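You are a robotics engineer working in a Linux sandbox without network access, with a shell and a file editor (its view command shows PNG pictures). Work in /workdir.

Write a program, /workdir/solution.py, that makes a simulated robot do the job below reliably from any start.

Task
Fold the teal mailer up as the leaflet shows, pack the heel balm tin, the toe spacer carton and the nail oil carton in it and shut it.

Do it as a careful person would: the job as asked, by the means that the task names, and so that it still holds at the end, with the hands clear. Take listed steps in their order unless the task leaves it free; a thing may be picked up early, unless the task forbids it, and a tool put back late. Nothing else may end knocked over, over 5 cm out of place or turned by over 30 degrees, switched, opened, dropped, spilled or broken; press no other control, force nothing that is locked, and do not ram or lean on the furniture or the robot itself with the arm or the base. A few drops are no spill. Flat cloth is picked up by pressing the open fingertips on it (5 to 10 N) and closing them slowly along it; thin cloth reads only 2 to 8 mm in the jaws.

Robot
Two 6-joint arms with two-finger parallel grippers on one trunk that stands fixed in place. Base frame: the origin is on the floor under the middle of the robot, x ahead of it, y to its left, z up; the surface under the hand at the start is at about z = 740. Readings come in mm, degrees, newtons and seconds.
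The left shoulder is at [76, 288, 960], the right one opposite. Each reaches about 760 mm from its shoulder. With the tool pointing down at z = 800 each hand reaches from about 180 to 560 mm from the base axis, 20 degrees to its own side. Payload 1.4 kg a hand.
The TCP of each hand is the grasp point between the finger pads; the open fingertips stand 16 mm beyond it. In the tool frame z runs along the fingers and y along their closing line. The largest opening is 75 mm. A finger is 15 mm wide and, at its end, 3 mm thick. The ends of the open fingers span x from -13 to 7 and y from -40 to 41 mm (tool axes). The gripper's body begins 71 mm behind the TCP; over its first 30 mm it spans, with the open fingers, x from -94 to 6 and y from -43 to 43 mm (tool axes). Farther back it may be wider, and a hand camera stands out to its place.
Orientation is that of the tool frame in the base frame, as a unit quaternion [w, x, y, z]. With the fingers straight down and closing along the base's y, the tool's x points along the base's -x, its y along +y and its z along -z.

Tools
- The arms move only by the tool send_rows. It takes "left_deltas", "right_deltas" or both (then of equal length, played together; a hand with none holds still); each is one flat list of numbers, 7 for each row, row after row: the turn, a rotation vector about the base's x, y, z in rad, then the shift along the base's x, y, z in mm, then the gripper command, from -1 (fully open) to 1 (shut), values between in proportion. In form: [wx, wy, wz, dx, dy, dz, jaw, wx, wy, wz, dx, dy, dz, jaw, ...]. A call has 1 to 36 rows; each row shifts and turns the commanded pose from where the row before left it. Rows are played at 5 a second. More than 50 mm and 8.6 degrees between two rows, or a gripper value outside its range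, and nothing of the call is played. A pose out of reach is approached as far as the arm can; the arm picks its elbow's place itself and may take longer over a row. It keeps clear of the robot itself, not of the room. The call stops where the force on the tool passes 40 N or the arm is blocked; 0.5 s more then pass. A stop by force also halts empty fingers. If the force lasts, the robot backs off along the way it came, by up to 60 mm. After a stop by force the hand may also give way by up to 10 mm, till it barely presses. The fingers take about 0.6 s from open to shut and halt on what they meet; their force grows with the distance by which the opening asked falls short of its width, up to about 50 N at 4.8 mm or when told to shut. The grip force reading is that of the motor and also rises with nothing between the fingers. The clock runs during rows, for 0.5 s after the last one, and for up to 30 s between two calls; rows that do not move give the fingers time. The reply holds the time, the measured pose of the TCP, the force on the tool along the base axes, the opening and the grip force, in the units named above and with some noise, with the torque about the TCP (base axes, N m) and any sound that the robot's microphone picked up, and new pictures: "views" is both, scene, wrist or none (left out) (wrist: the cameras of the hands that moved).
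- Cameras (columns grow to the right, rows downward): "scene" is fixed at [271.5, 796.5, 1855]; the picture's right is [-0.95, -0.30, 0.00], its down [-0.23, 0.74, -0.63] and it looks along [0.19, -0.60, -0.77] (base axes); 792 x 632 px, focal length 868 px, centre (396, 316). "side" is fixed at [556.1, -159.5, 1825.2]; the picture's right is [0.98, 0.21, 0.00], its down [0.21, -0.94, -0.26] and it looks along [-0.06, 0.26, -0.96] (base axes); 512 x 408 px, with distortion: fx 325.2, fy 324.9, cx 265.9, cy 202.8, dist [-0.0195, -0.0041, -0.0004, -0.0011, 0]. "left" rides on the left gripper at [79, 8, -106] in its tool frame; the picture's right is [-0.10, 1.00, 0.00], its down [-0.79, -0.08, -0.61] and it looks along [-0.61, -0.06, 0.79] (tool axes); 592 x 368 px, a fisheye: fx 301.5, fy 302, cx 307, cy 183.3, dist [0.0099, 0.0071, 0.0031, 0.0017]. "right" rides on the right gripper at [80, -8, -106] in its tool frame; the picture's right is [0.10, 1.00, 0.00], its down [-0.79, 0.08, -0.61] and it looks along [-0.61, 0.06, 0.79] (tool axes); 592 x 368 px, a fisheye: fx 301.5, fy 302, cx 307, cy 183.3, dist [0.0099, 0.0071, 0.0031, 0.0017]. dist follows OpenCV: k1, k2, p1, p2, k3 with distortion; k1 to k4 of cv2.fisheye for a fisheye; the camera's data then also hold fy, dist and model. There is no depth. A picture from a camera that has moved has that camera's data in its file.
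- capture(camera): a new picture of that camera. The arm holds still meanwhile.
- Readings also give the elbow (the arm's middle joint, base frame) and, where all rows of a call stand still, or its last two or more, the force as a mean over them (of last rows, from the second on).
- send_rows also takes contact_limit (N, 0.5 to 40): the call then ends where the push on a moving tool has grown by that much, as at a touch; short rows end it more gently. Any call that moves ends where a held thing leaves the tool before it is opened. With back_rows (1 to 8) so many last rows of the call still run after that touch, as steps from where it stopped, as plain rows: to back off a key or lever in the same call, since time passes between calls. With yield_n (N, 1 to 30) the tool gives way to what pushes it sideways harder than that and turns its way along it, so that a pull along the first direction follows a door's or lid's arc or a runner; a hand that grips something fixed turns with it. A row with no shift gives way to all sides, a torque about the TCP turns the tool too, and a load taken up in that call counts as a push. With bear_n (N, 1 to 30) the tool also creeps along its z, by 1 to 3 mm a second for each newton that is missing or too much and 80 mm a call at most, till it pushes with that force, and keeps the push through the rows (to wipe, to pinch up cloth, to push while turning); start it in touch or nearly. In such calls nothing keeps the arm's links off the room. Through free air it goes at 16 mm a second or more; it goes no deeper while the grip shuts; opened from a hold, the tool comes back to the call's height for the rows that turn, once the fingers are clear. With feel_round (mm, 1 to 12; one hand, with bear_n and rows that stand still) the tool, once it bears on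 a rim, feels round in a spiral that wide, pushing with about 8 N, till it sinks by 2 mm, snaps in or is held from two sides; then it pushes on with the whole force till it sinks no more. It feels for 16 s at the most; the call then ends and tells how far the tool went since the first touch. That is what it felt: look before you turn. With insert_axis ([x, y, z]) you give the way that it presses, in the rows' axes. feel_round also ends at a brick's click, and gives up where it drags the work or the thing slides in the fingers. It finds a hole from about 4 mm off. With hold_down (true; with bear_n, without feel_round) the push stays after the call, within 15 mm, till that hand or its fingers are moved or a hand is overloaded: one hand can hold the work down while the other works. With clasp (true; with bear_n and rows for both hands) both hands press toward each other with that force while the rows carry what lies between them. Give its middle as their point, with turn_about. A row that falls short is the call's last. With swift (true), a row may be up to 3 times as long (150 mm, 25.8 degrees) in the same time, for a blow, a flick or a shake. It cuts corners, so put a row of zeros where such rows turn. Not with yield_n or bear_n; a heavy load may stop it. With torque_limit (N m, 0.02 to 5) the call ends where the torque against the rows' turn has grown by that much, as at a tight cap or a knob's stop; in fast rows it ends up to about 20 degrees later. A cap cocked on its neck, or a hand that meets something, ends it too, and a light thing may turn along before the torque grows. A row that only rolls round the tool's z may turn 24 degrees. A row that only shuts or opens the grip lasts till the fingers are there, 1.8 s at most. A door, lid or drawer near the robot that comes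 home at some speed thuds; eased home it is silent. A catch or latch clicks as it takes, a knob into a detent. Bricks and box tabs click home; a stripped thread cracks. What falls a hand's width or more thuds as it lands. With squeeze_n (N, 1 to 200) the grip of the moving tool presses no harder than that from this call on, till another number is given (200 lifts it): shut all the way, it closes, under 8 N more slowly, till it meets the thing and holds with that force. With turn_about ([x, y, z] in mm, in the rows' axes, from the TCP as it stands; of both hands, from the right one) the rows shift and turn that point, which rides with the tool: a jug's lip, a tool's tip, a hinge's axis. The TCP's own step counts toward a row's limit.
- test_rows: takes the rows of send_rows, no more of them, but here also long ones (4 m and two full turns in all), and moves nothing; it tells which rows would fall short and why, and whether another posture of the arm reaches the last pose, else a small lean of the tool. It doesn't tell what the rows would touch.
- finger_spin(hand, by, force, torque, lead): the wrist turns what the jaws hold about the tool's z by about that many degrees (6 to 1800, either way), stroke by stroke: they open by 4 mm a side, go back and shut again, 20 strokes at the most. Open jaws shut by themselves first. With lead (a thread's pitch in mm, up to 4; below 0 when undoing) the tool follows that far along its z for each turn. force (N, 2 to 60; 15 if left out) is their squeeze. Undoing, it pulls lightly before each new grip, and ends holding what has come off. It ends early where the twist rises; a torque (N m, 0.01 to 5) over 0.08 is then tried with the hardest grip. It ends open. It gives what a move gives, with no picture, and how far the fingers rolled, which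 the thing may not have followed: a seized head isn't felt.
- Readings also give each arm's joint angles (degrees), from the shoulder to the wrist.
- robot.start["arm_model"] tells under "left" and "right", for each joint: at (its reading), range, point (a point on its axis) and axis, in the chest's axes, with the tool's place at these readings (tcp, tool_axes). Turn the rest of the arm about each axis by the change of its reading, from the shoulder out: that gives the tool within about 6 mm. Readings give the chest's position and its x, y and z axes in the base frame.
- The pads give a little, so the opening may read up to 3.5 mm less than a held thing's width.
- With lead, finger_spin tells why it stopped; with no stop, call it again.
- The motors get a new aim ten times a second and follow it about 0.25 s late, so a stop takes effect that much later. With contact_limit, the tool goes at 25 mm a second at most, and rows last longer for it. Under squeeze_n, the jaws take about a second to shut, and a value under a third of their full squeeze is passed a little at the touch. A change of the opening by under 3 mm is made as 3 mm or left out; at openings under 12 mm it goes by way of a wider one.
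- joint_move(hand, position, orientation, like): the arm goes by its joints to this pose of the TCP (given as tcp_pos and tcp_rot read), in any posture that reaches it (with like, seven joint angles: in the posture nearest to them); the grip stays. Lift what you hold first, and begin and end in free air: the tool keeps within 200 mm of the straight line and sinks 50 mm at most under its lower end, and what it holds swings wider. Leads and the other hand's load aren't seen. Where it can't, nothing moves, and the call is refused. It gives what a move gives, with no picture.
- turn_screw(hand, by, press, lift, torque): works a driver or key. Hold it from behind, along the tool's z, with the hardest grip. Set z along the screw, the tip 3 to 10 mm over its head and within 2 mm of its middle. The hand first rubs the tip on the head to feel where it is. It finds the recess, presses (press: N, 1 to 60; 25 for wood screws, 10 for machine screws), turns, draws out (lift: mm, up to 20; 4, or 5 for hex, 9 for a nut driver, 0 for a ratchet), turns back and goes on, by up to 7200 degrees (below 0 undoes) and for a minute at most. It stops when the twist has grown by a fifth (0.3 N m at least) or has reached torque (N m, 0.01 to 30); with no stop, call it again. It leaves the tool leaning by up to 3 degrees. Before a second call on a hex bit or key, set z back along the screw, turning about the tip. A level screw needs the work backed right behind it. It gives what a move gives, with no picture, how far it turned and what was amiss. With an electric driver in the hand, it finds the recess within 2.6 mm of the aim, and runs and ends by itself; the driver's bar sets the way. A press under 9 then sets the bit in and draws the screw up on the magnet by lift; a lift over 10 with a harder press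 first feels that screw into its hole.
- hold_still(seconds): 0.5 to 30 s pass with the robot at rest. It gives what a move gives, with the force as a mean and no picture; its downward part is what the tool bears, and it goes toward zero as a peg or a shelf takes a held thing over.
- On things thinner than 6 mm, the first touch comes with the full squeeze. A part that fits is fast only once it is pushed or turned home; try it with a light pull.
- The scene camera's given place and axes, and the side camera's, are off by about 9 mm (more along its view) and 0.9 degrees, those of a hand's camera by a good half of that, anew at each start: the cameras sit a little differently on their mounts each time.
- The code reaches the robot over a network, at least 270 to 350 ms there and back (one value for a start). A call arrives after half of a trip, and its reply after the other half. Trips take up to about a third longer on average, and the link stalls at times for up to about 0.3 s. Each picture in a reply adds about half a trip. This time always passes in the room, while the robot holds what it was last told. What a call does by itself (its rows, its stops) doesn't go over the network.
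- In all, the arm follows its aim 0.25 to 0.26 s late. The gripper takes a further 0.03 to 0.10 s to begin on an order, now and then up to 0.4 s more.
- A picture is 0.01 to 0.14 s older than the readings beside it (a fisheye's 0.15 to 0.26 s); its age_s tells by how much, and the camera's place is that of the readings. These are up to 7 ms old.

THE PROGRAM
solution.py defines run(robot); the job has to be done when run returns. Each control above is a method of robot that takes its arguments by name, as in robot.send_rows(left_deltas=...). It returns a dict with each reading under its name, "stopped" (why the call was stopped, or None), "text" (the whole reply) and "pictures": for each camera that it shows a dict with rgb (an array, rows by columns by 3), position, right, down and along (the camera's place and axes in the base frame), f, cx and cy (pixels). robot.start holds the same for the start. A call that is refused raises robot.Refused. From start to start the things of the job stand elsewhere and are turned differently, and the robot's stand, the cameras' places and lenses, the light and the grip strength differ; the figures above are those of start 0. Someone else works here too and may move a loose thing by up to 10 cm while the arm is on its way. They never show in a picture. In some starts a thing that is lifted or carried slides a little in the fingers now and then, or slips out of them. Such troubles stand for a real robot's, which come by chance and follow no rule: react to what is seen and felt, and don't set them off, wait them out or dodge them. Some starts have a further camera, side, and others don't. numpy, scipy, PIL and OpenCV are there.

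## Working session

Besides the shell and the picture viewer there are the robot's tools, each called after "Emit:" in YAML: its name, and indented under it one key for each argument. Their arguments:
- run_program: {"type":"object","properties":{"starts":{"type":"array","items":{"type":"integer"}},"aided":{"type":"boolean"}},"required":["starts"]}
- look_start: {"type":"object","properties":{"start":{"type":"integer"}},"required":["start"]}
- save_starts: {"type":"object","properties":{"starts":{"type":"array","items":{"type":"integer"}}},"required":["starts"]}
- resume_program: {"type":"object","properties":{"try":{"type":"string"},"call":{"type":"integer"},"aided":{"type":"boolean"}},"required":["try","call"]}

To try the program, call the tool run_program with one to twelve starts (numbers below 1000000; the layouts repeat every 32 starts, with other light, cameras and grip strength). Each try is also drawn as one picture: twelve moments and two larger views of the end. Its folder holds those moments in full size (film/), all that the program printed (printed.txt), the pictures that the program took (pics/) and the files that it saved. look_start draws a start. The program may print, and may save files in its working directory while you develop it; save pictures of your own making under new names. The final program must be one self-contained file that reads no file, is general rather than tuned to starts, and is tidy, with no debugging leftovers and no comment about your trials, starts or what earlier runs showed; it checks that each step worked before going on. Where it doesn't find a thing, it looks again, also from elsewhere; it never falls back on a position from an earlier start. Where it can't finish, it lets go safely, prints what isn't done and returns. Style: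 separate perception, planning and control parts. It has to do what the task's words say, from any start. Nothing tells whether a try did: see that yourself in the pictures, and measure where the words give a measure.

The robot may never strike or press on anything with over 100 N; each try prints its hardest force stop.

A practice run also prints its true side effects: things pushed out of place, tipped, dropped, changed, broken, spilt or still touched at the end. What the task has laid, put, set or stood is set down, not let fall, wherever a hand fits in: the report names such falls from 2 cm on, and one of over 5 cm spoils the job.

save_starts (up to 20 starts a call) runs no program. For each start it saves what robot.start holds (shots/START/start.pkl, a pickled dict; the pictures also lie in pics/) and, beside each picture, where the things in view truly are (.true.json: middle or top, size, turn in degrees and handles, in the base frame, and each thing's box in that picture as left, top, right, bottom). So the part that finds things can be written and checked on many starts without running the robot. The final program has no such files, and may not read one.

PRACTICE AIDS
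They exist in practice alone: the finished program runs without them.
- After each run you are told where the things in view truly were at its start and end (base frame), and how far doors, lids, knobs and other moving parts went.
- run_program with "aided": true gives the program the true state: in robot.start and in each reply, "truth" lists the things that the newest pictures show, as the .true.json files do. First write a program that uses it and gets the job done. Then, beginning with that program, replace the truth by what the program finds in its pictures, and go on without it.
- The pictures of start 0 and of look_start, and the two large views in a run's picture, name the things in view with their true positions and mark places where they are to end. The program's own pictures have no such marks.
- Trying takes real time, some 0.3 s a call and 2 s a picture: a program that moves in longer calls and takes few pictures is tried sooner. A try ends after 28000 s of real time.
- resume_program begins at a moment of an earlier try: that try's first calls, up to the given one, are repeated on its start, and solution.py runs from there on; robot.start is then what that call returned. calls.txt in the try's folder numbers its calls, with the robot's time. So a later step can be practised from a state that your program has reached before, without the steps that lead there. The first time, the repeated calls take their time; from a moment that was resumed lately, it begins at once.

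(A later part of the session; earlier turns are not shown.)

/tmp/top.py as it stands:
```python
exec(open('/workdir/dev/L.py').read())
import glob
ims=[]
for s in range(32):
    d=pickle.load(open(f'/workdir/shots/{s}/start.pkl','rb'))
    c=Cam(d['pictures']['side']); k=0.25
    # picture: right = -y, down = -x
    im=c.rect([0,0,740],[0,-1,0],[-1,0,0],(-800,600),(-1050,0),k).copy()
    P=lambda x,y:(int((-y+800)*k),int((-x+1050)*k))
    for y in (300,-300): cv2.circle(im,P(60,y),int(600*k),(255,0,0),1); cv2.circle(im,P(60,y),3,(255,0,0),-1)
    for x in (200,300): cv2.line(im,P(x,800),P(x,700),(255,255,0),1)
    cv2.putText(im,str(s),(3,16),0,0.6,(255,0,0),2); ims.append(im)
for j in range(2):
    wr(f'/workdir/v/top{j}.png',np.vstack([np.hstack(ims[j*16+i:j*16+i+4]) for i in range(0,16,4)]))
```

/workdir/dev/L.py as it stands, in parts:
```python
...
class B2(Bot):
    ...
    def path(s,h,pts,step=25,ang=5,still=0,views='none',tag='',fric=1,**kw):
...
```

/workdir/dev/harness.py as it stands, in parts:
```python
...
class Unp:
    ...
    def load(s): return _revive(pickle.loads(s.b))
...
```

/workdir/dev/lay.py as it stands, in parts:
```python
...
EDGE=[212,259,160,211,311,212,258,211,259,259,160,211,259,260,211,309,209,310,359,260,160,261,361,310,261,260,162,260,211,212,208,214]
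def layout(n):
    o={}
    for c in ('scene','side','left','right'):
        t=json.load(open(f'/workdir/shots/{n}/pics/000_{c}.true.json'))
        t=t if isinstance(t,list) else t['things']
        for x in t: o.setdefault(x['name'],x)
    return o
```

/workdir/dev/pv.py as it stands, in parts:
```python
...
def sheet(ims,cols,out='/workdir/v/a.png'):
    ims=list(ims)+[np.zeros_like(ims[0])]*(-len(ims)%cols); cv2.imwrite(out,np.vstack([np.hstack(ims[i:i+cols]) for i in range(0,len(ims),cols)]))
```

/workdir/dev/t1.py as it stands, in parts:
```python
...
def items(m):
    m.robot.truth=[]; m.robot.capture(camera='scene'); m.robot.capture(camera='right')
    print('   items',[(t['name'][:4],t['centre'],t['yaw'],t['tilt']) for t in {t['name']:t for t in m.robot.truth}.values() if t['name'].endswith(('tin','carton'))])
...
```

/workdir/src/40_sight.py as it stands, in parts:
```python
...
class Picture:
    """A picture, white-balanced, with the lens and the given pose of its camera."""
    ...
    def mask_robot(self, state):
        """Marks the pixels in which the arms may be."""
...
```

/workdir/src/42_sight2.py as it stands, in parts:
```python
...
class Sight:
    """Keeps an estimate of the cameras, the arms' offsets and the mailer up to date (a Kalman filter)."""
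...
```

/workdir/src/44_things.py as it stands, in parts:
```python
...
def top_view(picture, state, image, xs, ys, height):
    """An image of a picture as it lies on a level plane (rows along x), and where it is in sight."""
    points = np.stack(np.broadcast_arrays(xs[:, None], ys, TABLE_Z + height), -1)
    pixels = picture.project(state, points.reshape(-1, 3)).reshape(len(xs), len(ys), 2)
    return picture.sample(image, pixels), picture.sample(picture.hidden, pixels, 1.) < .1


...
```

```bash
cd /workdir && cat src/56_moves2.py dev/harness.py dev/t1.py dev/fake.py dev/off.py last.sh
```

```text
def to_robot(m, u, v, yaw):
    """A place in the mailer's frame, given in the robot's."""
    turn, origin = frame_of(m.box.place)
    return vec(*(origin + turn @ vec(u, v, 0.))[:2], m.box.place[2] + yaw)


@tunable(lean=(-15, 38, 45), tilt=(-9, 0, 9), skew=(-8, 0, 8), u=(-12, -4, 10), shift=(-3, 0, 3),
         swing=(-12, 0, 12), end_lean=(-12, -4, 12), end_tilt=(-15, 0, 15))
def pack(m, item, v, flip, facing, lean, tilt, skew, u, shift, swing, end_lean, end_tilt):
    """Takes an item by its sides and sets it down on the base.

    `flip` is the camera's azimuth in the item's frame, `facing` that in the mailer's.
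    """
    def axes(azimuth, lean, tilt):
        return rz(azimuth) @ rx(tilt) @ ry(lean) @ rz(180.) @ DOWN

    def grip(height, **more):
        lowest = height + .5 * width * abs(sin(tilt))
        return Way(lowest * Z, axes(flip + skew, lean, tilt), vec(7. * np.tanh(lean / 5.), 0., 16.),
                   frame=item.place, **more)

    m.blocks = [block for block in m.blocks if block is not item]
    width = 2 * item.half[1]
    wide = min(width + 30., OPEN)
    m.reach('right', grip(item.top + 45., opening=wide))
    m.look('right')
    m.move('right', grip(item.top + 12.), grip(item.bottom + 2., step=6.), Way(force=-3 * Z), still=1)
    m.move('right', Way(opening=width + 12., rows=2), Way(opening=width, shut=True), still=6, squeeze=item.squeeze)
    m.check_grip('right', width - 6., width + 5.)
    m.carrying = True
    m.move('right', Way(force=NO_FORCE), grip(item.bottom + 20., step=8.), grip(item.top + 45.))
    R = axes(facing + swing, lean + end_lean, tilt + end_tilt)
    spot = vec(u, v + shift, CARD + .5 * width * abs(sin(tilt + end_tilt)))
    m.reach('right', Way(spot + 95 * Z, R, grip(0.).point, shut=True))
    m.look('right')
    m.check_grip('right', width - 6., width + 5.)
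    m.move('right', Way(spot + 85 * Z), Way(spot + 25 * Z, step=15.), Way(spot + 2 * Z, step=6.),
           Way(force=-3 * Z), still=1)
    m.carrying = False
    m.move('right', Way(force=-Z, opening=width + 8., shut=False, rows=3),
           Way(spot + 25 * Z, force=NO_FORCE, step=8.), Way(spot + 95 * Z))
    return Block(to_robot(m, *spot[:2], facing + swing - skew), item.half, CARD + item.height)


def clamping(m, name, spot, approach, camera, folds, **more):
    """The waypoint with a finger on each face of a panel, both pointing to an azimuth of the flat blank."""
    R, p = (part[INDEX[name]] for part in panel_frames(m.box.folded(folds).angles))
    y, z = camera * R[:, 2], R @ heading(approach)
    return Way(R @ vec(*spot, 0.) + p, np.c_[np.cross(y, z), y, z], TIP, folds=folds, **more)


def hold_tuck(m, side, camera, lean, along):
    """Clamps the upright tuck; gives the function for the waypoints that move it."""
    def holding(folds, **more):
        return clamping(m, 'tuck', (274., side * along), 180. + side * lean, side * camera, folds, **more)

    hand, grip = FLANK[side], holding({})
    m.reach(hand, Way(grip.at - 62 * grip.R[:, 2], grip.R, TIP, 50., touch={'tuck': ANYHOW, 'lid': ANYHOW}))
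    m.look(hand)
    grip = holding({})
    m.move(hand, Way(grip.at - 50 * grip.R[:, 2], grip.R), Way(grip.at, step=12.), Way(opening=4., rows=4),
           Way(shut=True), still=2, squeeze=HARDEST_GRIP)
    m.check_grip(hand, .3, 9.)
    m.move(hand, holding({'lid': 0., 'tuck': 0.}, force=-6 * Z))
    return holding


@tunable(lean=(0, 50, 65), along=(25, 52, 68), **sweep_limits((1, 40, 200), (-53, 0, 252)))
def fold_wing(m, side, camera, lean, along, **postures):
    """One hand holds the lid by its tuck, the other folds a wing so far over that it stays square."""
    hold_tuck(m, -side, camera, lean, along)
    spot = vec(196., side * 133.)
    sweep(m, side, FLANK[side] + ' wing', (spot, spot), 170., 169., postures, brace=.5)
    m.park(FLANK[side])
    open_and_leave(m, FLANK[-side], 40., 62.)
    m.park(FLANK[-side])


@tunable(lean=(-20, 50, 60), along=(-30, -17, 50), lid=(-22, -22, -8))
def fold_tuck(m, side, camera, lean, along, lid, angle):
    """Turns the clamped tuck over while bearing down on the mailer through the lid."""
    hand, holding = FLANK[side], hold_tuck(m, side, camera, lean, along)
    m.move(hand, *(holding({'tuck': a, 'lid': lid * min(a / 30., 1.)}, force=-10 * Z)
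                   for a in np.linspace(0., angle, 9)), still=2)
    rest = rest_after(angle)
    m.move(hand, *(holding({'tuck': a, 'lid': lid * (a - rest) / (angle - rest)}, force=-8 * Z)
                   for a in np.linspace(angle, rest, 5)[1:]))
    open_and_leave(m, hand, 40., 62.)


def crease_moment(angle, rest):
    """What it takes, in N mm, to hold the lid's or the tuck's crease at an angle."""
    return 25. + 3.9 * (angle - max(rest, rest_after(angle)))


@tunable(lean=(-15, 22, 35), along=(-45, 22, 45), first_tilt=(5, 40, 40), stop_u=(-10, 13, 25), stop_v=(0, 48, 50),
         stop_camera=(40, 159, 200))
def shut_lid(m, side, camera, lean, along, first_tilt, stop_u, stop_v, stop_camera):
    """One finger leads the tuck into the mailer, which the other hand stops; the second presses the lid home."""
    hand, other = FLANK[side], FLANK[-side]
    fork, wide, rest = Fork('front', camera, lean, 0.), 34., m.box['tuck']

    def leading(lid, tuck, tilt, share=1.):
        folds = {'lid': lid, 'tuck': tuck}
        box = m.box.folded(folds)
        spot, normal = box.on_panel('tuck', 276., along)
        arms = [spot - box.on_panel('lid', u, along)[0] for u in (124.7, 244.)]
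        fx, fz = np.linalg.solve([(arm[2], -arm[0]) for arm in arms],
                                 [-crease_moment(lid, 0.), -crease_moment(tuck, rest)])
        return Way(spot - CARD / 2 * normal, fork.axes(tilt), fork.outer(wide), wide, folds=folds,
                   force=share * vec(fx, 0., fz), step=10.)

    def pressing(lid, tuck, tilt, opening, force):
        folds = {'lid': lid, 'tuck': tuck}
        spot, normal = m.box.folded(folds).on_panel('lid', 224., along)
        return Way(spot - CARD / 2 * normal, fork.axes(tilt), fork.inner(opening), opening, folds=folds,
                   force=force * normal, step=6.)

    first = leading(m.box['lid'], rest, first_tilt, 0.)
    m.reach(hand, Way(first.at + 35 * Z, first.R, first.point, wide, touch={'tuck': ANYHOW, 'lid': ANYHOW}))
    m.look(hand)
    lid, rest = m.box['lid'], m.box['tuck']
    m.move(hand, leading(lid, rest, first_tilt, 0.), leading(lid + 8., rest + 12., first_tilt),
           leading(25., rest + 20., (first_tilt + 40.) / 2), leading(46., rest + 26., 40.))
    R = posture(stop_u, -side * stop_v, -side * stop_camera)

    def stop():
        return m.box.on_panel('back', 110., along)[0] + CARD / 2 * X

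    m.reach(other, Way(stop() + 25 * X + 30 * Z, R, tip_corner(R, -X), 0., touch={'back': FROM_OUTSIDE}))
    m.look(other)
    m.move(other, Way(stop() + 20 * X), Way(stop() + 2 * X, step=6.))
    m.move(hand, leading(53., 102., 50.), leading(57., 118., 56.), brace=1.)
    m.move(hand, leading(64., 120., 57.), leading(70., 114., 55.), brace=1.)
    m.move(hand, pressing(74., 104., 35., wide, 3.), pressing(80., 98., 20., 45., 4.), brace=1.)
    m.move(other, Way(stop() + 25 * X + 30 * Z))
    m.move(hand, pressing(90., 90., 12., 48., 5.), Way(force=-14 * Z), still=3)
    lift_off(m, hand)
# ---- dev harness (appended to src) ----
import pickle, os, time, traceback, copy
np.set_printoptions(precision=1,suppress=True,linewidth=200)
TRUTH_NAME={'front':'front wall','back':'back wall','lid':'lid','tuck':'tuck'}
for _f in ('left','right'):
    TRUTH_NAME.update({f'{_f} front ear':f'{_f} front ear',f'{_f} back ear':f'{_f} back ear',f'{_f} outer':f'{_f} outer wall',f'{_f} top':f'{_f} wall top',f'{_f} inner':f'{_f} inner wall',f'{_f} wing':f'{_f} lid wing'})
SHORT={n:''.join(w[0] for w in n.split()).upper() if ' ' in n else n[:2] for n in INDEX}
def truth_of(things):
    T={}
    for t in things: T.setdefault(t['name'],t)
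    ang={n:T['teal mailer '+k]['now'] for n,k in TRUTH_NAME.items() if 'teal mailer '+k in T and 'now' in T['teal mailer '+k]}
    for k in T:
        if k.startswith('teal mailer tuck'): ang['tuck']=T[k]['now']
    place=None
    if 'teal mailer' in T:
        m=T['teal mailer']; A=[(0,0)];B=[m['centre'][:2]]
        for k,uv in (('front wall',(-61.5,0)),('back wall',(61.5,0)),('left outer wall',(0,103)),('right outer wall',(0,-103))):
            if 'teal mailer '+k in T: A.append(uv);B.append(T['teal mailer '+k]['pivot'][:2])
        A=np.array(A,float);B=np.array(B,float); yaw=m['yaw']+90.
        if len(A)>=4:
            a=A-A.mean(0);b=B-B.mean(0); y2=np.degrees(np.arctan2((a[:,0]*b[:,1]-a[:,1]*b[:,0]).sum(),(a*b).sum()))
            yaw=yaw+np.clip(wrap(y2-yaw),-.5,.5)
        c=B.mean(0)-rz(yaw)[:2,:2]@A.mean(0); place=vec(*c,wrap(yaw))
    return place,ang,T
DIG=0
def fmt(ang,all=False): return ' '.join(f'{SHORT[n]}={a:.{DIG}f}' for n,a in ang.items() if all or abs(a)>1.5)
class Recorder:
    def __init__(s,robot,first): s.robot=robot; s.start=robot.start; s.calls=first; s.log=[]; s.Refused=robot.Refused; s.truth=[]
    def __getattr__(s,name):
        f=getattr(s.robot,name)
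        def g(*a,**k):
            r=f(*a,**k); s.calls+=1
            s.log.append((s.calls,name,k,{x:y for x,y in r.items() if x!='pictures'},list(r.get('pictures',{}))))
            extra=[l for l in r.get('text','').split('\n') if not re.match(r'(time_s|left_|right_|chest|right joints|left joints)',l)]
            if any(extra) and name in('send_rows','hold_still'): print('   TEXT',s.calls,extra)
            if r.get('pictures'): s.truth=list(r.get('truth',[]))+s.truth
            return r
        return g
class TruthSight:
    def __init__(s): s.offsets={'left':vec(.3,-1.1,1.9,-2.5,.5,2.5),'right':vec(.9,1.5,-2,1.6,2.6,-3.7)}
    def update(s,m,hands):
        m.robot.truth=[]
        for c in ('scene',)+tuple(hands): m.robot.capture(camera=c)
        place,ang,T=truth_of(m.robot.truth)
        if place is None: return
        print(f'   [{m.robot.calls}] look: place',place,'was',m.box.place,fmt(ang),'tilt',T['teal mailer'].get('tilt'))
        m.box.place=place
        for n,a in ang.items(): m.box[n]=a
class DevHands(Hands):
    verbose=True; snap=(); marks=None
    def save(s):
        s.marks[s.robot.calls]=pickle.dumps({k:v for k,v in s.__dict__.items() if k not in('robot','marks','verbose','snap')})
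    def note(s,hand,tag):
        T,o=frame_of(s.box.place)
        if s.verbose: print(f'{s.robot.calls} {tag} {hand[0]} at',s.here(hand)[0],'short',s.shortfall(hand)@T,'F',vec(*s.reading[hand+'_force'])@T,'w',s.reading[hand+'_width'])
    split=False
    def move(s,hand,*ways,**k):
        if s.split and len(ways)>1:
            for w in ways: s.move(hand,w,**k)
            return
        try: super().move(hand,*ways,**k)
        finally: s.note(hand,'move')
        if s.snap: s.peek(*s.snap)
        s.save()
    def peek(s,*cams):
        s.robot.truth=[]
        for c in cams: s.robot.capture(camera=c)
        place,ang,T=truth_of(s.robot.truth)
        print(f"     [{s.robot.calls}] true",place,fmt({n:a for n,a in ang.items() if n in getattr(s,"watch",ang)},True),'tilt',T.get('teal mailer',{}).get('tilt'),'| plan',fmt({n:s.box[n] for n in getattr(s,'watch',())},True))
    def travel(s,hand,goal):
        try: super().travel(hand,goal)
        finally: s.note(hand,'travel')
        s.save()
    def look(s,*a,**k):
        super().look(*a,**k); s.save()
def dev_run(robot,script,resume=None,sight=None):
    rec=Recorder(robot,resume[1] if resume else 0)
    m=DevHands(rec,sight() if sight else TruthSight()); m.marks={}
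    if resume:
        d=[x for x in os.listdir('/workdir/runs') if x.startswith(resume[0])][0]
        marks=pickle.load(open(f'/workdir/runs/{d}/marks.pkl','rb'))
        m.marks={k:v for k,v in marks.items() if k<=resume[1]}
        m.__dict__.update(Unp(marks[max(m.marks)]).load()); m.reading=robot.start
        for w in m.stance.values(): w.touch=w.touch if isinstance(w.touch,dict) else dict.fromkeys(w.touch,1)
    try: script(m)
    except Exception: print(traceback.format_exc()[-700:])
    finally:
        pickle.dump(m.marks,open('marks.pkl','wb')); pickle.dump(rec.log,open('log.pkl','wb')); print('calls',rec.calls,'time',m.reading['time_s'])
import io
class Pk(pickle.Pickler):
    def reducer_override(s,o):
        if not isinstance(o,type) and type(o).__name__ in globals() and globals()[type(o).__name__] is type(o): return (list,(),None,iter([]),None) if False else (dict,([('__cls__',type(o).__name__),('d',o.__dict__)],))
        return NotImplemented
def _dumps(o):
    b=io.BytesIO(); Pk(b).dump(o); return b.getvalue()
def _revive(o):
    if isinstance(o,dict):
        if '__cls__' in o:
            x=object.__new__(globals()[o['__cls__']]); x.__dict__.update(_revive(o['d'])); return x
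        return {k:_revive(v) for k,v in o.items()}
    if isinstance(o,(list,tuple)): return type(o)(_revive(v) for v in o)
    return o
class Unp:
    def __init__(s,b): s.b=b
    def load(s): return _revive(pickle.loads(s.b))
DevHands.save=lambda s:s.marks.__setitem__(s.robot.calls,_dumps({k:v for k,v in s.__dict__.items() if k not in('robot','marks','verbose','snap','reading','split')}))
def do(m,move,seeds,enough=12.,trials=200,**fixed):
    t=time.time(); seeds=[{**s,**fixed} for s in (seeds if isinstance(seeds,list) else [seeds])]
    c,least=tune(m,move,seeds,enough,trials)
    print(f'== {move.__name__} from call {m.robot.calls} room {least:.0f} ({time.time()-t:.1f}s)',{k:round(v) for k,v in c.items() if isinstance(v,(float,int,np.floating))})
    return move(m,**c)
DIG=0
def item(name,half,h,sq,place):
    it=Item(name,half,h,sq); it.place=vec(*place); it.top=8.+h; return it
def items(m):
    m.robot.truth=[]; m.robot.capture(camera='scene'); m.robot.capture(camera='right')
    print('   items',[(t['name'][:4],t['centre'],t['yaw'],t['tilt']) for t in {t['name']:t for t in m.robot.truth}.values() if t['name'].endswith(('tin','carton'))])
def script(m):
    I=[item('toe',(38,21),17,8,(524,-285,137)),item('nail',(42,15),18,8,(473,-340,142)),item('tin',(25,25),17,10,(579,-226,132))]
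    m.blocks[0].top=8.; m.blocks+=I; m.start_afresh('right')
    m.verbose=False
    b=do(m,pack,dict(lean=38, tilt=0, skew=0, u=-6, shift=1, swing=0, end_lean=-4, end_tilt=0),enough=10,item=I[0],v=6,facing=180,flip=0); m.blocks.append(b); items(m)
    m.verbose=False
    b=do(m,pack,dict(lean=40, tilt=0, skew=0, u=0, shift=-3, swing=0, end_lean=-4, end_tilt=-6),enough=10,item=I[1],v=57,facing=180,flip=0); m.blocks.append(b); items(m)
    b=do(m,pack,dict(lean=9, tilt=0, skew=7, u=-3, shift=-2, swing=1, end_lean=9, end_tilt=-3),enough=5,item=I[2],v=-43,facing=-90,flip=135); m.blocks.append(b); items(m)
    m.park('right'); m.look('right'); del m.blocks[1:]
    m.watch=("lid","tuck","left wing","right wing")
    do(m,fold_wing,dict(lean=54, along=52, first_u=3, first_v=33, first_camera=220, last_u=-53, last_v=-15, last_camera=249, side=1, camera=-1))
    do(m,fold_wing,dict(lean=48, along=53, first_u=-1, first_v=46, first_camera=144, last_u=-53, last_v=27, last_camera=257, side=-1, camera=1))
    do(m,fold_tuck,dict(lean=50, along=-17, lid=-22, side=-1, camera=-1, angle=115),enough=8)
    m.park('right'); m.look('right')
    m.verbose=True; m.snap=("scene","left"); do(m,shut_lid,dict(lean=22, along=22, first_tilt=40, stop_u=13, stop_v=48, stop_camera=159, side=-1, camera=-1),enough=10)
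    m.park('left'); m.park('right'); m.look('left','right')
def run(robot): dev_run(robot,script,('036',294))
"""dry run: python3 dev/fake.py START"""
import sys,pickle,os,numpy as np
from scipy.spatial.transform import Rotation as Ro
G={'__name__':'sol'}; exec(compile(open('/workdir/solution.py').read(),'solution.py','exec'),G)
class Fake:
    class Refused(Exception): pass
    def __init__(s,start):
        s.pose={}; s.start=start; s.t=0; s.n=0; s.m=None
    def rep(s):
        r=dict(time_s=s.t,stopped=None,text='',pictures={},truth=[])
        for h in G['SIDE']:
            p,R=s.pose.get(h,s.m.commanded[h]); q=Ro.from_matrix(R).as_quat()
            r.update({h+'_tcp_pos':list(p),h+'_tcp_rot':[q[3],*q[:3]],h+'_force':[0,0,0],h+'_width':s.m.stance[h].opening})
        return r
    def send_rows(s,left_deltas=None,right_deltas=None,**k):
        for d in (left_deltas,right_deltas):
            if d is not None:
                d=np.reshape(d,(-1,7)); assert 1<=len(d)<=36 and np.linalg.norm(d[:,:3],axis=1).max()<np.radians(8.6) and np.linalg.norm(d[:,3:6],axis=1).max()<50; n=len(d)
        for h,d in (('left',left_deltas),('right',right_deltas)):
            if d is not None:
                p,R=s.pose.get(h,s.m.commanded[h])
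                for r in np.reshape(d,(-1,7)): p=p+r[3:6]; R=Ro.from_rotvec(r[:3]).as_matrix()@R
                s.pose[h]=p,R
        s.t+=.2*n+.85; return s.rep()
    def capture(s,camera): s.t+=.6; return s.rep()
    def hold_still(s,seconds): s.t+=seconds; return s.rep()
f=Fake(pickle.load(open(f'/workdir/shots/{sys.argv[1]}/start.pkl','rb')))
init=G['DevHands'].__init__
def _init(self,*a): init(self,*a); f.m=self; self.verbose=len(sys.argv)>2
G['DevHands'].__init__=_init; G['DevHands'].check_grip=lambda *a,**k:None; G['DevHands'].until_clicks=lambda s,c,a:a[:1]; G['DRY']=True
os.chdir('/tmp'); G['run'](f)
"""offline helpers"""
import glob,sys,time,pickle,json
for f in sorted(glob.glob('/workdir/src/[0-8]*.py')): exec(compile(open(f).read(),f,'exec'))
np.set_printoptions(precision=1,suppress=True,linewidth=200)
sys.path.insert(0,'/workdir/dev')
from lay import EDGE,layout
COLS=['Lik','Lbox','Ltab','Lblk','Ltrunk','Rik','Rbox','Rtab','Rblk','Rtrunk','arms']
def board(n):
    t=layout(n)['toe spacer carton']; return Block((*t['centre'][:2],t['yaw']+90),(120,65),26)
def world(place,folds={},blocks=()):
    return Mover(Mailer(place).folded(folds),{h:free_way(h,PARK,75.) for h in SIDE},list(blocks))
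def start_place(n):
    m=layout(n)['teal mailer']; return (*m['centre'][:2],m['yaw']+90)
def why(w,move,c,k=3):
    r=Rehearsal(w); move(r,**c); M=r.margins(); o=np.argsort(M.min(0))[:k]
    return ' '.join(f'{COLS[i]}={M[:,i].min():.0f}@{M[:,i].argmin()}/{len(M)}' for i in o)
def show(c): return 'dict('+', '.join(f'{k}={round(v) if isinstance(v,(float,np.floating)) else v!r}' for k,v in c.items() if k not in('route',))+')'
def search(w,move,fixed,n=60,trials=250,enough=20,seed=0,keep=None):
    rng=np.random.default_rng(seed); seeds=[]
    for i in range(n):
        c={k:rng.uniform(*v) for k,v in move.limits.items()}
        c.update({k:(v[rng.integers(len(v))] if isinstance(v,tuple) else v) for k,v in fixed.items()}); seeds.append(c)
    return tune(w,move,seeds,enough,trials)
def draw(box,hands,az,el,size=(300,270),k=.62,ctr=(0,0,80),label=''):
    f=rz(az)@ry(el)@X; r=rz(az)@-Y; d=np.cross(f,r); im=np.full((size[1],size[0],3),255,np.uint8)
    pr=lambda P:np.round((np.c_[(P-ctr)@r,(P-ctr)@d]*k+np.array(size)/2)*8).astype(np.int32)
    it=[]; Rs,ps=panel_frames(box.angles); T,o=frame_of(box.place)
    for i,pn in enumerate(PANELS):
        P=pn.corners@Rs[i].T+ps[i]; it.append(((P@f).mean()+(1000 if P[:,2].max()<3 else 0),pr(P),(200,200,90)))
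    bp=lambda x,y,z:[(a,b,c) for a in x for b in y for c in z]
    lv=((16,-6,3),(0,-20,7),(-20,-48,14),(-30,-62,18),(-45,-94,24),(-62,-94,24))
    for (p,R,w),col in zip(hands,((90,90,230),(240,110,110))):
        parts=[bp((x0,7),(s*w/2,s*(w/2+t0)),(z0,))+bp((x1,7),(s*w/2,s*(w/2+t1)),(z1,)) for s in (1,-1) for (z0,x0,t0),(z1,x1,t1) in zip(lv,lv[1:])]
        parts+=[bp((-94,6),(-43,43),(-62,-85)),[(-44+33*np.cos(a),33*np.sin(a),z) for a in np.arange(8)*np.pi/4 for z in (-85,-200)],bp((-15,),(-6,6),(-128,-140))+bp((75,),(-6,6),(-108,-120)),bp((70,95),(-18,18),(-98,-124))]
        for P in parts:
            P=(np.array(P,float)@R.T+p-o)@T; it.append(((P@f).mean(),cv2.convexHull(pr(P))[:,0],col))
    for _,poly,col in sorted(it,key=lambda t:-t[0]):
        ov=im.copy(); cv2.fillPoly(ov,[poly],col,cv2.LINE_AA,3); im=cv2.addWeighted(im,.4,ov,.6,0); cv2.polylines(im,[poly],True,(40,40,40),1,cv2.LINE_AA,3)
    cv2.putText(im,label,(2,12),0,.42,(0,0,0),1); return im
def film(w,move,c,idx=None,views=((-90,0),(0,89)),out='/workdir/v/f.png',n=6):
    r=Rehearsal(w); move(r,**c); M=r.margins()
    pl,an=(np.concatenate([s[k] for s in r.samples]) for k in('places','angles')); H={h:[np.concatenate(x) for x in zip(*(s[h] for s in r.samples))] for h in SIDE}
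    idx=idx or np.linspace(0,len(pl)-1,n).astype(int)
    cv2.imwrite(out,np.vstack([np.hstack([draw(Mailer(pl[i],an[i]),[(H[h][0][i],H[h][1][i],H[h][2][i]) for h in SIDE],*v,label=f'{i} {COLS[M[i].argmin()]} {M[i].min():.0f}') for i in idx]) for v in views]))
def go(w,move,fixed,seeds=None,**k):
    if seeds: c,l=tune(w,move,[{**x,**fixed} for x in seeds],k.get('enough',16),k.get('trials',150))
    else: c,l=search(w,move,fixed,**{**dict(n=30,trials=120,enough=16),**k})
    print(move.__name__,show(c),round(l),why(w,move,c)); go.c=c
    r=Rehearsal(w); move(r,**c); return r
def route(a,b,bulge=0,n=6):
    a,b=vec(*a),vec(*b); return [a+(b-a)*s+vec(0,bulge*np.sin(np.pi*s),0) for s in np.arange(1,n+1)/n]
cd /workdir; D=$(ls -d runs/* | tail -1); echo $D; cat $D/printed.txt
```

```bash
cd /workdir && cat dev/e16.py dev/lay.py dev/pv.py dev/top.py dev/runlib.py dev/pic.py; ls runs runs/039_start0 shots/0 shots/0/pics
```

```text
exec(open('/workdir/dev/pv.py').read())
for n in range(32):
    s=pickle.load(open(f'/workdir/shots/{n}/start.pkl','rb')); S=Sight(); t=time.time()
    pics=[Picture(c,s['pictures'][c],s) for c in('scene','left','right')]
    for p in pics[1:]: S.calibrate_mount(p)
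    for p in pics: p.mask_robot(S.mean)
    (x,y),=strongest_spots(pics,S.mean,'teal',0.,200,1)
    f=max((S.fit_from(pics[:1],Mailer((x-40*cos(a),y-40*sin(a),a)),35,np.zeros(17)) for a in range(0,360,20)),key=lambda f:f.score)
    f=S.fit_from(pics,Mailer(f.state[PLACE]),25,np.zeros(17)); S.accept(f)
    for p in pics: p.mask_robot(S.mean)
    e=f.state[PLACE]-start_place(n); e[2]=wrap(e[2]); out=f'{n} {f.found.sum()/f.expected.sum():.2f} {np.round(e).astype(int)}'
    edge,sup=table_edge(pics,S.mean,f.state[PLACE][0]-50); out+=f' edge {edge-EDGE[n]:.0f}/{sup:.0f}'
    I=[Item('heel balm tin','green',(25,25),17),Item('toe spacer carton','orange',(38,21),17),Item('nail oil carton','purple',(42,15),18)]
    for it in I:
        it.top+=8; pl,q=find_thing(pics,S.mean,it,[(*p,0) for p in strongest_spots(pics,S.mean,it.colour,it.top,32,3)],12); it.place=pl
        T=layout(n)[it.name]; out+=f' | {q:.2f} {pl[0]-T["centre"][0]:.0f} {pl[1]-T["centre"][1]:.0f}'+(f' {wrap(pl[2]-T["yaw"]):.0f}' if it is not I[0] else '')
    B=Item('board','wood',(120,65),8); pl,q=find_thing(pics,S.mean,B,[i.place for i in I],25); d=pl-board(n).place
    print(out,f'| {q:.2f} {d[0]:.0f} {d[1]:.0f} {wrap(2*d[2])/2:.0f}',f'{time.time()-t:.0f}s')
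import json,numpy as np
EDGE=[212,259,160,211,311,212,258,211,259,259,160,211,259,260,211,309,209,310,359,260,160,261,361,310,261,260,162,260,211,212,208,214]
def layout(n):
    o={}
    for c in ('scene','side','left','right'):
        t=json.load(open(f'/workdir/shots/{n}/pics/000_{c}.true.json'))
        t=t if isinstance(t,list) else t['things']
        for x in t: o.setdefault(x['name'],x)
    return o
"""perception dev helpers"""
exec(open('/workdir/dev/off.py').read())
from runlib import *
_h=open('/workdir/dev/harness.py').read(); exec(_h[:_h.index('class Recorder')])
NS=ANGLES.stop
def groups(run,lo=0,hi=9999,known=None):
    """(call, reading, {camera:data}, place, angles, tilt) for each run of captures"""
    L=load_log(run); reading=None; out=[]; cur=None; known={} if known is None else known
    for c,name,k,rep,pics in L:
        if c>hi: break
        if 'left_tcp_pos' in rep: reading=rep; cur=None
        if pics and reading is not None:
            if cur is None: cur=[c,reading,{},[]]; out.append(cur)
            cur[2].update(pics); cur[3]+=list(rep.get('truth',[]))
    res=[]
    for c,reading,pics,truth in out:
        place,ang,T=truth_of(truth); known.update(ang)
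        if place is not None and c>=lo: res.append((c,reading,pics,place,dict(known),T['teal mailer'].get('tilt'),set(ang)))
    return res
def overlay(fit,k=1.,crop=True):
    ims=[]; i=0; E={id(e.picture):e for e in fit.edges}
    for pic in fit.pictures:
        im=np.clip(pic.rgb[...,::-1]*1.25,0,255).astype(np.uint8).copy(); im[pic.hidden>0]=im[pic.hidden>0]*.6+np.array([60,0,60])
        e=E.get(id(pic)); z=2 if pic.camera=='scene' else 1; o=np.zeros(2)
        if z==2:
            c=pic.project(fit.state,vec(*fit.state[PLACE][:2],780)[None]+rz(fit.state[PLACE][2])@X*40)[0]; o=np.clip(np.round(c-(148,92)),0,(792-296,632-184)).astype(int)
            im=cv2.resize(im[o[1]:o[1]+184,o[0]:o[0]+296],None,fx=2,fy=2,interpolation=cv2.INTER_CUBIC)
        if e is not None:
            for px,kd,m in zip(e.pixels,e.kind,fit.match[i:]):
                col=[(0,255,0),(0,255,255),(255,160,0)][kd] if m>.2 else (0,0,255) if kd==0 else (255,0,255)
                cv2.circle(im,tuple(np.round(((px-o+.5)*z-.5)*4).astype(int)),5,col,-1,cv2.LINE_AA,2)
            i+=len(e.kind)
        ims.append(cv2.resize(im,None,fx=k,fy=k,interpolation=cv2.INTER_AREA))
    return ims
def sheet(ims,cols,out='/workdir/v/a.png'):
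    ims=list(ims)+[np.zeros_like(ims[0])]*(-len(ims)%cols); cv2.imwrite(out,np.vstack([np.hstack(ims[i:i+cols]) for i in range(0,len(ims),cols)]))
exec(open('/workdir/dev/off.py').read())
def topview(n,boxes=None,k=.2,label=''):
    im=np.full((int(760*k)+2,int(1300*k),3),255,np.uint8)
    pr=lambda P:np.round(np.c_[(680-np.array(P)[:,1])*k,(860-np.array(P)[:,0])*k]*8).astype(np.int32)
    cv2.fillPoly(im,[pr([(EDGE[n],-900),(EDGE[n],900),(0,900),(0,-900)])],(200,200,200),8,3)
    b=board(n); T,o=frame_of(b.place); cv2.fillPoly(im,[pr([o+T@vec(sx*120,sy*65,0) for sx,sy in((1,1),(1,-1),(-1,-1),(-1,1))])],(110,180,230),cv2.LINE_AA,3)
    for nm,col in (('heel balm tin',(0,170,0)),('toe spacer carton',(0,90,255)),('nail oil carton',(160,0,120))): cv2.circle(im,tuple(pr([layout(n)[nm]['centre']])[0]),30,col,-1,8,3)
    for box,col in zip(boxes or [Mailer(start_place(n))],((140,140,0),(0,0,220),(220,0,0),(0,150,0))):
        for P in box.outlines(): cv2.polylines(im,[pr(P)],True,col,1,cv2.LINE_AA,3)
    for h in SIDE: cv2.circle(im,tuple(pr([shoulder(h)+50*X])[0]),30,(0,0,0),-1,8,3)
    cv2.putText(im,f'{n} {label}',(2,12),0,.45,(0,0,0),1); im[:,-1]=0; im[-1]=0; return im
def sheet(ims,cols,out='/workdir/v/a.png'):
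    ims=list(ims)+[np.zeros_like(ims[0])]*(-len(ims)%cols); cv2.imwrite(out,np.vstack([np.hstack(ims[i:i+cols]) for i in range(0,len(ims),cols)]))
if __name__=='__main__' and sys.argv[0].endswith('top.py'):
    sheet([topview(n) for n in range(32)],6)
    for n in range(32):
        P=np.vstack(Mailer(start_place(n)).outlines()); b=board(n); T,o=frame_of(b.place); B=np.array([o+T@vec(sx*120,sy*65,0) for sx in(1,-1) for sy in(1,-1)])
        print(f'{n}:{EDGE[n]}/{P[:,0].min()-EDGE[n]:.0f}/{B[:,0].min()-EDGE[n]:.0f}/{P[:,0].max()-EDGE[n]:.0f}',end='  ')
import pickle,glob,json,cv2,numpy as np,os
def rundir(r): return sorted(glob.glob(f'/workdir/runs/{int(r):03d}_*'))[0]
def load_log(r):
    """list of (call,name,args,reply,{camera:file})"""
    d=rundir(r); log=pickle.load(open(d+'/log.pkl','rb')); out=[]
    files=sorted(glob.glob(d+'/pics/*.png')); first=os.path.basename(files[0])[:3]
    need=sum(len(e[4]) for e in log); files=files[len(files)-need:] if need else []
    for c,name,k,rep,cams in log:
        pics={}
        for cam in cams:
            f=next(f for f in files if f.endswith(cam+'.png')); files.remove(f); pics[cam]=f
        out.append((c,name,k,rep,pics))
    return out
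def picture(f):
    P=json.load(open(f[:-4]+'.json')); P['rgb']=cv2.imread(f)[...,::-1].copy(); return P
# pic.py RUN cols scale crop(x0,y0,x1,y1 or -) calls...
import sys; sys.path.insert(0,'/workdir/dev')
from runlib import *
log=load_log(sys.argv[1]); cols,sc=int(sys.argv[2]),float(sys.argv[3]); crop=None if sys.argv[4]=='-' else [int(x) for x in sys.argv[4].split(',')]
ims=[]
for c in sys.argv[5:]:
    e=next(e for e in log if e[0]>=int(c) and e[4])
    for cam,f in e[4].items():
        im=cv2.imread(f)
        if crop and cam=='scene': im=im[crop[1]:crop[3],crop[0]:crop[2]]
        k=sc if cam=='scene' or not crop else (crop[3]-crop[1])*sc/im.shape[0]
        im=cv2.resize(im,None,fx=k,fy=k,interpolation=cv2.INTER_AREA if k<1 else cv2.INTER_CUBIC); cv2.putText(im,str(e[0]),(3,14),0,.5,(0,0,255),1); ims.append(im)
rows=[ims[i:i+cols] for i in range(0,len(ims),cols)]
rows=[np.hstack([cv2.copyMakeBorder(i,0,max(j.shape[0] for j in r)-i.shape[0],0,2,0) for i in r]) for r in rows]
W=max(r.shape[1] for r in rows); cv2.imwrite('/workdir/v/a.png',np.vstack([cv2.copyMakeBorder(r,0,2,0,W-r.shape[1],0) for r in rows]))
runs:
003_start0
004_start0
005_start0
006_start0
007_start0
008_start0
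009_start0
010_start0
011_start0
012_start0
013_start0
014_start0
015_start0
016_start0
017_start0
018_start0
019_start0
020_start0
021_start0
022_start0
023_start0
024_start0
025_start0
026_start0
027_start0
028_start0
029_start0
030_start0
031_start0
032_start0
033_start0
034_start0
035_start0
036_start0
037_start0
038_start0
039_start0

runs/039_start0:
calls.txt
film.png
log.pkl
marks.pkl
printed.txt
solution.py

shots/0:
pics
start.pkl

shots/0/pics:
000_left.json
000_left.png
000_left.true.json
000_right.json
000_right.png
000_right.true.json
000_scene.json
000_scene.png
000_scene.true.json
000_side.json
000_side.png
000_side.true.json
```

```bash
cd /workdir && cat dev/e17.py dev/e18.py dev/e19.py; cat dev/e14.py; python3 -c "
import sys; sys.path.insert(0,'dev')
from lay import *
for n in range(32):
    L=layout(n); m=L['teal mailer']; t=L['toe spacer carton']
    print(n,EDGE[n],m['centre'][:2],m['yaw']+90,'| toe',t['centre'][:2],t['yaw'],'nail',L['nail oil carton']['centre'][:2],L['nail oil carton']['yaw'],'tin',L['heel balm tin']['centre'][:2], [ (k,v['centre'][:2],v.get('size')) for k,v in L.items() if 'leaf' in k])
"
```

```text
exec(open('/workdir/dev/pv.py').read())
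rows=[]
for n in (15,26,1,29):
    s=pickle.load(open(f'/workdir/shots/{n}/start.pkl','rb')); S=Sight()
    pics=[Picture(c,s['pictures'][c],s) for c in('scene','left','right')]
    for p in pics[1:]: S.calibrate_mount(p)
    for p in pics: p.mask_robot(S.mean)
    S.accept(S.fit_from(pics,Mailer(start_place(n)),25,np.zeros(17))); ims=[]
    for p in pics:
        im,ok=top_view(p,S.mean,p.rgb,np.arange(500,60,-2.),np.arange(520,-520,-2.),0); im=np.clip(im[...,::-1],0,255).astype(np.uint8); im[~ok]//=3; im[(500-EDGE[n])//2,::8]=(0,0,255); ims.append(im)
        T=layout(n)['heel balm tin']['centre']; g,ok=top_view(p,S.mean,p.rgb,T[0]+np.arange(-12.,12),T[1]+np.arange(-12.,12),25)
        if ok.all(): l=np.log(g+5); print(n,p.camera,np.percentile(l[...,0]-l[...,1],[10,50,80]).round(2).tolist(),np.percentile(l[...,2]-l[...,1],[10,50,80]).round(2).tolist())
    rows.append(np.hstack(ims))
cv2.imwrite('v/a.png',np.vstack(rows))
exec(open('/workdir/dev/pv.py').read())
ims=[]
for n in (7,13,11,19,8,12):
    s=pickle.load(open(f'/workdir/shots/{n}/start.pkl','rb')); S=Sight()
    pics=[Picture(c,s['pictures'][c],s) for c in('scene','left','right')]
    for p in pics[1:]: S.calibrate_mount(p)
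    for p in pics: p.mask_robot(S.mean)
    S.accept(S.fit_from(pics,Mailer(start_place(n)),25,np.zeros(17))); b=board(n)
    for p in (pics[0],pics[2]):
        cl=np.dstack([colour_share(p,'white'),colour_share(p,'green'),colour_share(p,'orange')+colour_share(p,'purple')])*255
        ims.append(np.vstack([np.clip(top_view(p,S.mean,x.astype('f'),b.place[0]+np.arange(-130,130.),b.place[1]+np.arange(-130,130.),25)[0],0,255).astype(np.uint8) for x in (p.rgb[...,::-1].copy(),cl)]))
sheet(ims,6)
exec(open('/workdir/dev/pv.py').read())
s=pickle.load(open('/workdir/shots/0/start.pkl','rb'))
F={'front':90,'back':90}
def view(q,box):
    out=[]
    for h in SIDE:
        p0,R0=tool_pose(s,h); *_,p,R=forward(h,q); pic=Picture(h,s['pictures'][h],s); pic.joints={k:q for k in SIDE}; pic.R,pic.p=R@R0.T@pic.R,p+R@R0.T@(pic.p-p0)
        x=np.zeros(NS); x[PLACE]=box.place; x[ANGLES]=box.angles; pic.mask_robot(x); e=Edges(pic,x); out.append(int((e.kind==0).sum()))
    return out
G=dict(F); G.update({f+k:90 for f in('left','right') for k in(' front ear',' back ear',' outer',' top',' inner')})
for q in ((-15,0,105,75,90,0),(-25,5,87,78,110,-22),(-25,5,87,78,70,22),(-25,5,87,78,110,22),(-25,5,87,78,70,-22),(-25,5,87,85,115,30),(-25,5,87,85,65,30),(-25,5,87,85,65,-30),(-25,5,87,85,115,-30)):
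    q=vec(*q); *_,p,R=forward('left',q); print(q,p,R[:,2].round(2).tolist(),R[:,0].round(2).tolist(),[view(q,b) for b in (Mailer((390,120,90)).folded(F),Mailer((370,70,0)).folded(F),Mailer((400,85,0)).folded(G))])
exec(open('/workdir/dev/pv.py').read())
S=Sight(); s=pickle.load(open('/workdir/shots/0/start.pkl','rb'))
pics=[Picture(c,s['pictures'][c],s) for c in('scene','left','right')]
for p in pics[1:]: print(S.calibrate_mount(p))
S.follow_arms(pics[0].joints)
for p in pics: p.mask_robot(S.mean)
S.accept(S.fit_from(pics,Mailer(start_place(0)),30,np.zeros(17)))
rng=np.random.default_rng(1); known={}; lastT=(vec(*start_place(0)),np.zeros(17)); ims=[]; want=[int(a) for a in sys.argv[1:]]
for run,lo,hi in ((17,0,49),(18,50,72),(25,73,104),(26,105,112),(28,113,135),(29,136,183),(31,184,190),(32,191,222),(34,237,254),(36,255,294),(39,295,999)):
    for c,reading,files,place,ang,tilt,seen in groups(run,lo,hi,known):
        T=np.array([ang.get(p.name,0.) for p in PANELS])
        if tilt>1 or len(files)<2: continue
        pics=[Picture(k,picture(f),reading) for k,f in files.items()]
        ch=np.abs(T-S.mean[ANGLES])>5
        box=Mailer(S.mean[PLACE]+place-lastT[0]+rng.normal(0,1,3)*(5,5,1.5),np.where(ch,T+rng.normal(0,7,17),S.mean[ANGLES])); box.angles[0]=0
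        t=time.time(); f=S.track(pics,box,True); S.accept(f); lastT=place,T
        e=f.state[ANGLES]-T; sd=np.sqrt(np.diag(S.covariance))
        print(c,''.join(k[0] for k in files),f'{time.time()-t:.1f}s sc {f.score:.0f} {f.found.sum():.0f}/{f.expected.sum():.0f}',f.state[PLACE]-place,' '.join(f'{SHORT[p.name]}={T[i]:.0f}{e[i]:+.0f}({sd[ANGLES][i]:.0f})' for i,p in enumerate(PANELS) if abs(e[i])>3.5),'|',*(S.offsets[h] for h in files if h in SIDE))
        if c in want: ims+=overlay(f,.66)
print(S.mean[:30]); 
if ims: sheet(ims,4)
0 212 [357.0, 34.0] 14.0 | toe [524.0, -285.0] 137.0 nail [473.0, -340.0] 142.0 tin [579.0, -226.0] []
1 259 [471.0, 233.0] 12.0 | toe [435.0, -170.0] 14.0 nail [418.0, -97.0] 19.0 tin [454.0, -249.0] []
2 160 [306.0, 136.0] 15.0 | toe [438.0, -162.0] 101.0 nail [364.0, -176.0] 106.0 tin [518.0, -147.0] []
3 211 [405.0, 256.0] -37.0 | toe [342.0, -93.0] -95.0 nail [417.0, -100.0] -90.0 tin [262.0, -85.0] []
4 311 [448.0, 195.0] -15.0 | toe [507.0, -174.0] -49.0 nail [564.0, -125.0] -44.0 tin [447.0, -228.0] []
5 212 [393.0, 211.0] 12.0 | toe [428.0, -219.0] 38.0 nail [382.0, -160.0] 43.0 tin [478.0, -283.0] []
6 258 [470.0, 353.0] 16.0 | toe [492.0, -94.0] -58.0 nail [556.0, -55.0] -53.0 tin [423.0, -137.0] []
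7 211 [374.0, 121.0] -14.0 | toe [464.0, -293.0] -148.0 nail [504.0, -356.0] -143.0 tin [421.0, -224.0] []
8 259 [355.0, 279.0] 1.0 | toe [421.0, -98.0] -70.0 nail [492.0, -73.0] -65.0 tin [345.0, -125.0] []
9 259 [471.0, 69.0] 33.0 | toe [524.0, -320.0] 65.0 nail [456.0, -287.0] 70.0 tin [597.0, -354.0] []
10 160 [372.0, 156.0] -13.0 | toe [482.0, -175.0] 159.0 nail [456.0, -245.0] 164.0 tin [511.0, -99.0] []
11 211 [403.0, -1.0] 35.0 | toe [342.0, -327.0] -168.0 nail [358.0, -401.0] -163.0 tin [325.0, -248.0] []
12 259 [432.0, 80.0] -20.0 | toe [516.0, -298.0] -177.0 nail [520.0, -373.0] -172.0 tin [512.0, -217.0] []
13 260 [446.0, 69.0] -18.0 | toe [351.0, -292.0] 178.0 nail [347.0, -367.0] -177.0 tin [354.0, -211.0] []
14 211 [333.0, 173.0] -14.0 | toe [307.0, -242.0] -9.0 nail [320.0, -168.0] -4.0 tin [294.0, -322.0] []
15 309 [435.0, 121.0] -25.0 | toe [490.0, -215.0] 113.0 nail [421.0, -244.0] 118.0 tin [565.0, -183.0] []
16 209 [390.0, 177.0] 4.0 | toe [412.0, -197.0] 53.0 nail [352.0, -152.0] 58.0 tin [477.0, -246.0] []
17 310 [461.0, 253.0] -36.0 | toe [468.0, -118.0] 118.0 nail [402.0, -153.0] 123.0 tin [540.0, -80.0] []
18 359 [464.0, 138.0] -2.0 | toe [551.0, -243.0] 175.0 nail [545.0, -317.0] -180.0 tin [558.0, -162.0] []
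19 260 [448.0, 123.0] 3.0 | toe [442.0, -267.0] -150.0 nail [479.0, -332.0] -145.0 tin [401.0, -197.0] []
20 160 [365.0, -18.0] -33.0 | toe [306.0, -332.0] 88.0 nail [231.0, -328.0] 93.0 tin [386.0, -335.0] []
21 261 [465.0, 249.0] 24.0 | toe [480.0, -104.0] 104.0 nail [407.0, -121.0] 109.0 tin [559.0, -85.0] []
22 361 [457.0, 189.0] 1.0 | toe [683.0, -160.0] 71.0 nail [612.0, -135.0] 76.0 tin [759.0, -187.0] []
23 310 [405.0, 69.0] 1.0 | toe [529.0, -258.0] -58.0 nail [593.0, -218.0] -53.0 tin [460.0, -300.0] []
24 261 [436.0, 176.0] 14.0 | toe [582.0, -244.0] 71.0 nail [511.0, -220.0] 76.0 tin [658.0, -270.0] []
25 260 [460.0, 90.0] 15.0 | toe [346.0, -230.0] 1.0 nail [345.0, -155.0] 6.0 tin [347.0, -311.0] []
26 162 [391.0, 235.0] 5.0 | toe [321.0, -247.0] -64.0 nail [389.0, -215.0] -59.0 tin [248.0, -282.0] []
27 260 [397.0, 178.0] -11.0 | toe [422.0, -238.0] 63.0 nail [355.0, -204.0] 68.0 tin [495.0, -274.0] []
28 211 [421.0, 283.0] -2.0 | toe [365.0, -150.0] -74.0 nail [437.0, -130.0] -69.0 tin [287.0, -172.0] []
29 212 [374.0, 233.0] 14.0 | toe [369.0, -183.0] 68.0 nail [300.0, -155.0] 73.0 tin [444.0, -214.0] []
30 208 [438.0, 176.0] -18.0 | toe [415.0, -266.0] 87.0 nail [340.0, -261.0] 92.0 tin [495.0, -271.0] []
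31 214 [404.0, 186.0] -29.0 | toe [421.0, -229.0] 21.0 nail [395.0, -159.0] 26.0 tin [450.0, -305.0] []
```

View /workdir/start0/pics/000_scene.png

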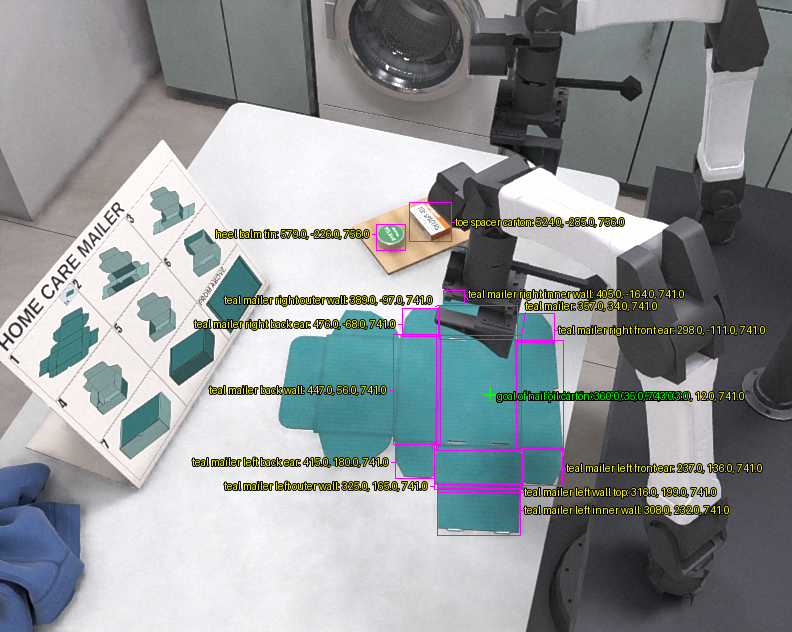

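```bash
cd /workdir && sed -i 's/^PARK = .*/PARK = vec(-25, 5, 87, 85, 65, -30)/' src/50_plan.py && cat > dev/e20.py <<'E'
exec(open('/workdir/dev/pv.py').read())
ims=[]
print({k for n in range(32) for k in layout(n) if 'mailer' not in k})
for n in range(32):
    s=pickle.load(open(f'/workdir/shots/{n}/start.pkl','rb')); S=Sight()
    pics=[Picture(c,s['pictures'][c],s) for c in('scene','left','right')]
    for p in pics: p.mask_robot(S.mean)
    out=None
    for p in pics:
        im,ok=top_view(p,S.mean,p.rgb,np.arange(1000,100,-5.),np.arange(750,-550,-5.),0); im=np.clip(im[...,::-1],0,255).astype(np.uint8); im[~ok]=0
        out=im if out is None else np.where(out.sum(2,keepdims=True)>0,out,im)
    out[(1000-700)//5,::4]=(0,0,255); out[::4,(750-450)//5]=(0,0,255); out[::4,750//5]=(255,0,0)
    cv2.putText(out,str(n),(2,14),0,.5,(0,0,255),2); ims.append(out)
sheet(ims,6)
E
python3 dev/e20.py
```

```text
{'nail oil carton', 'heel balm tin', 'toe spacer carton', 'order board'}
```

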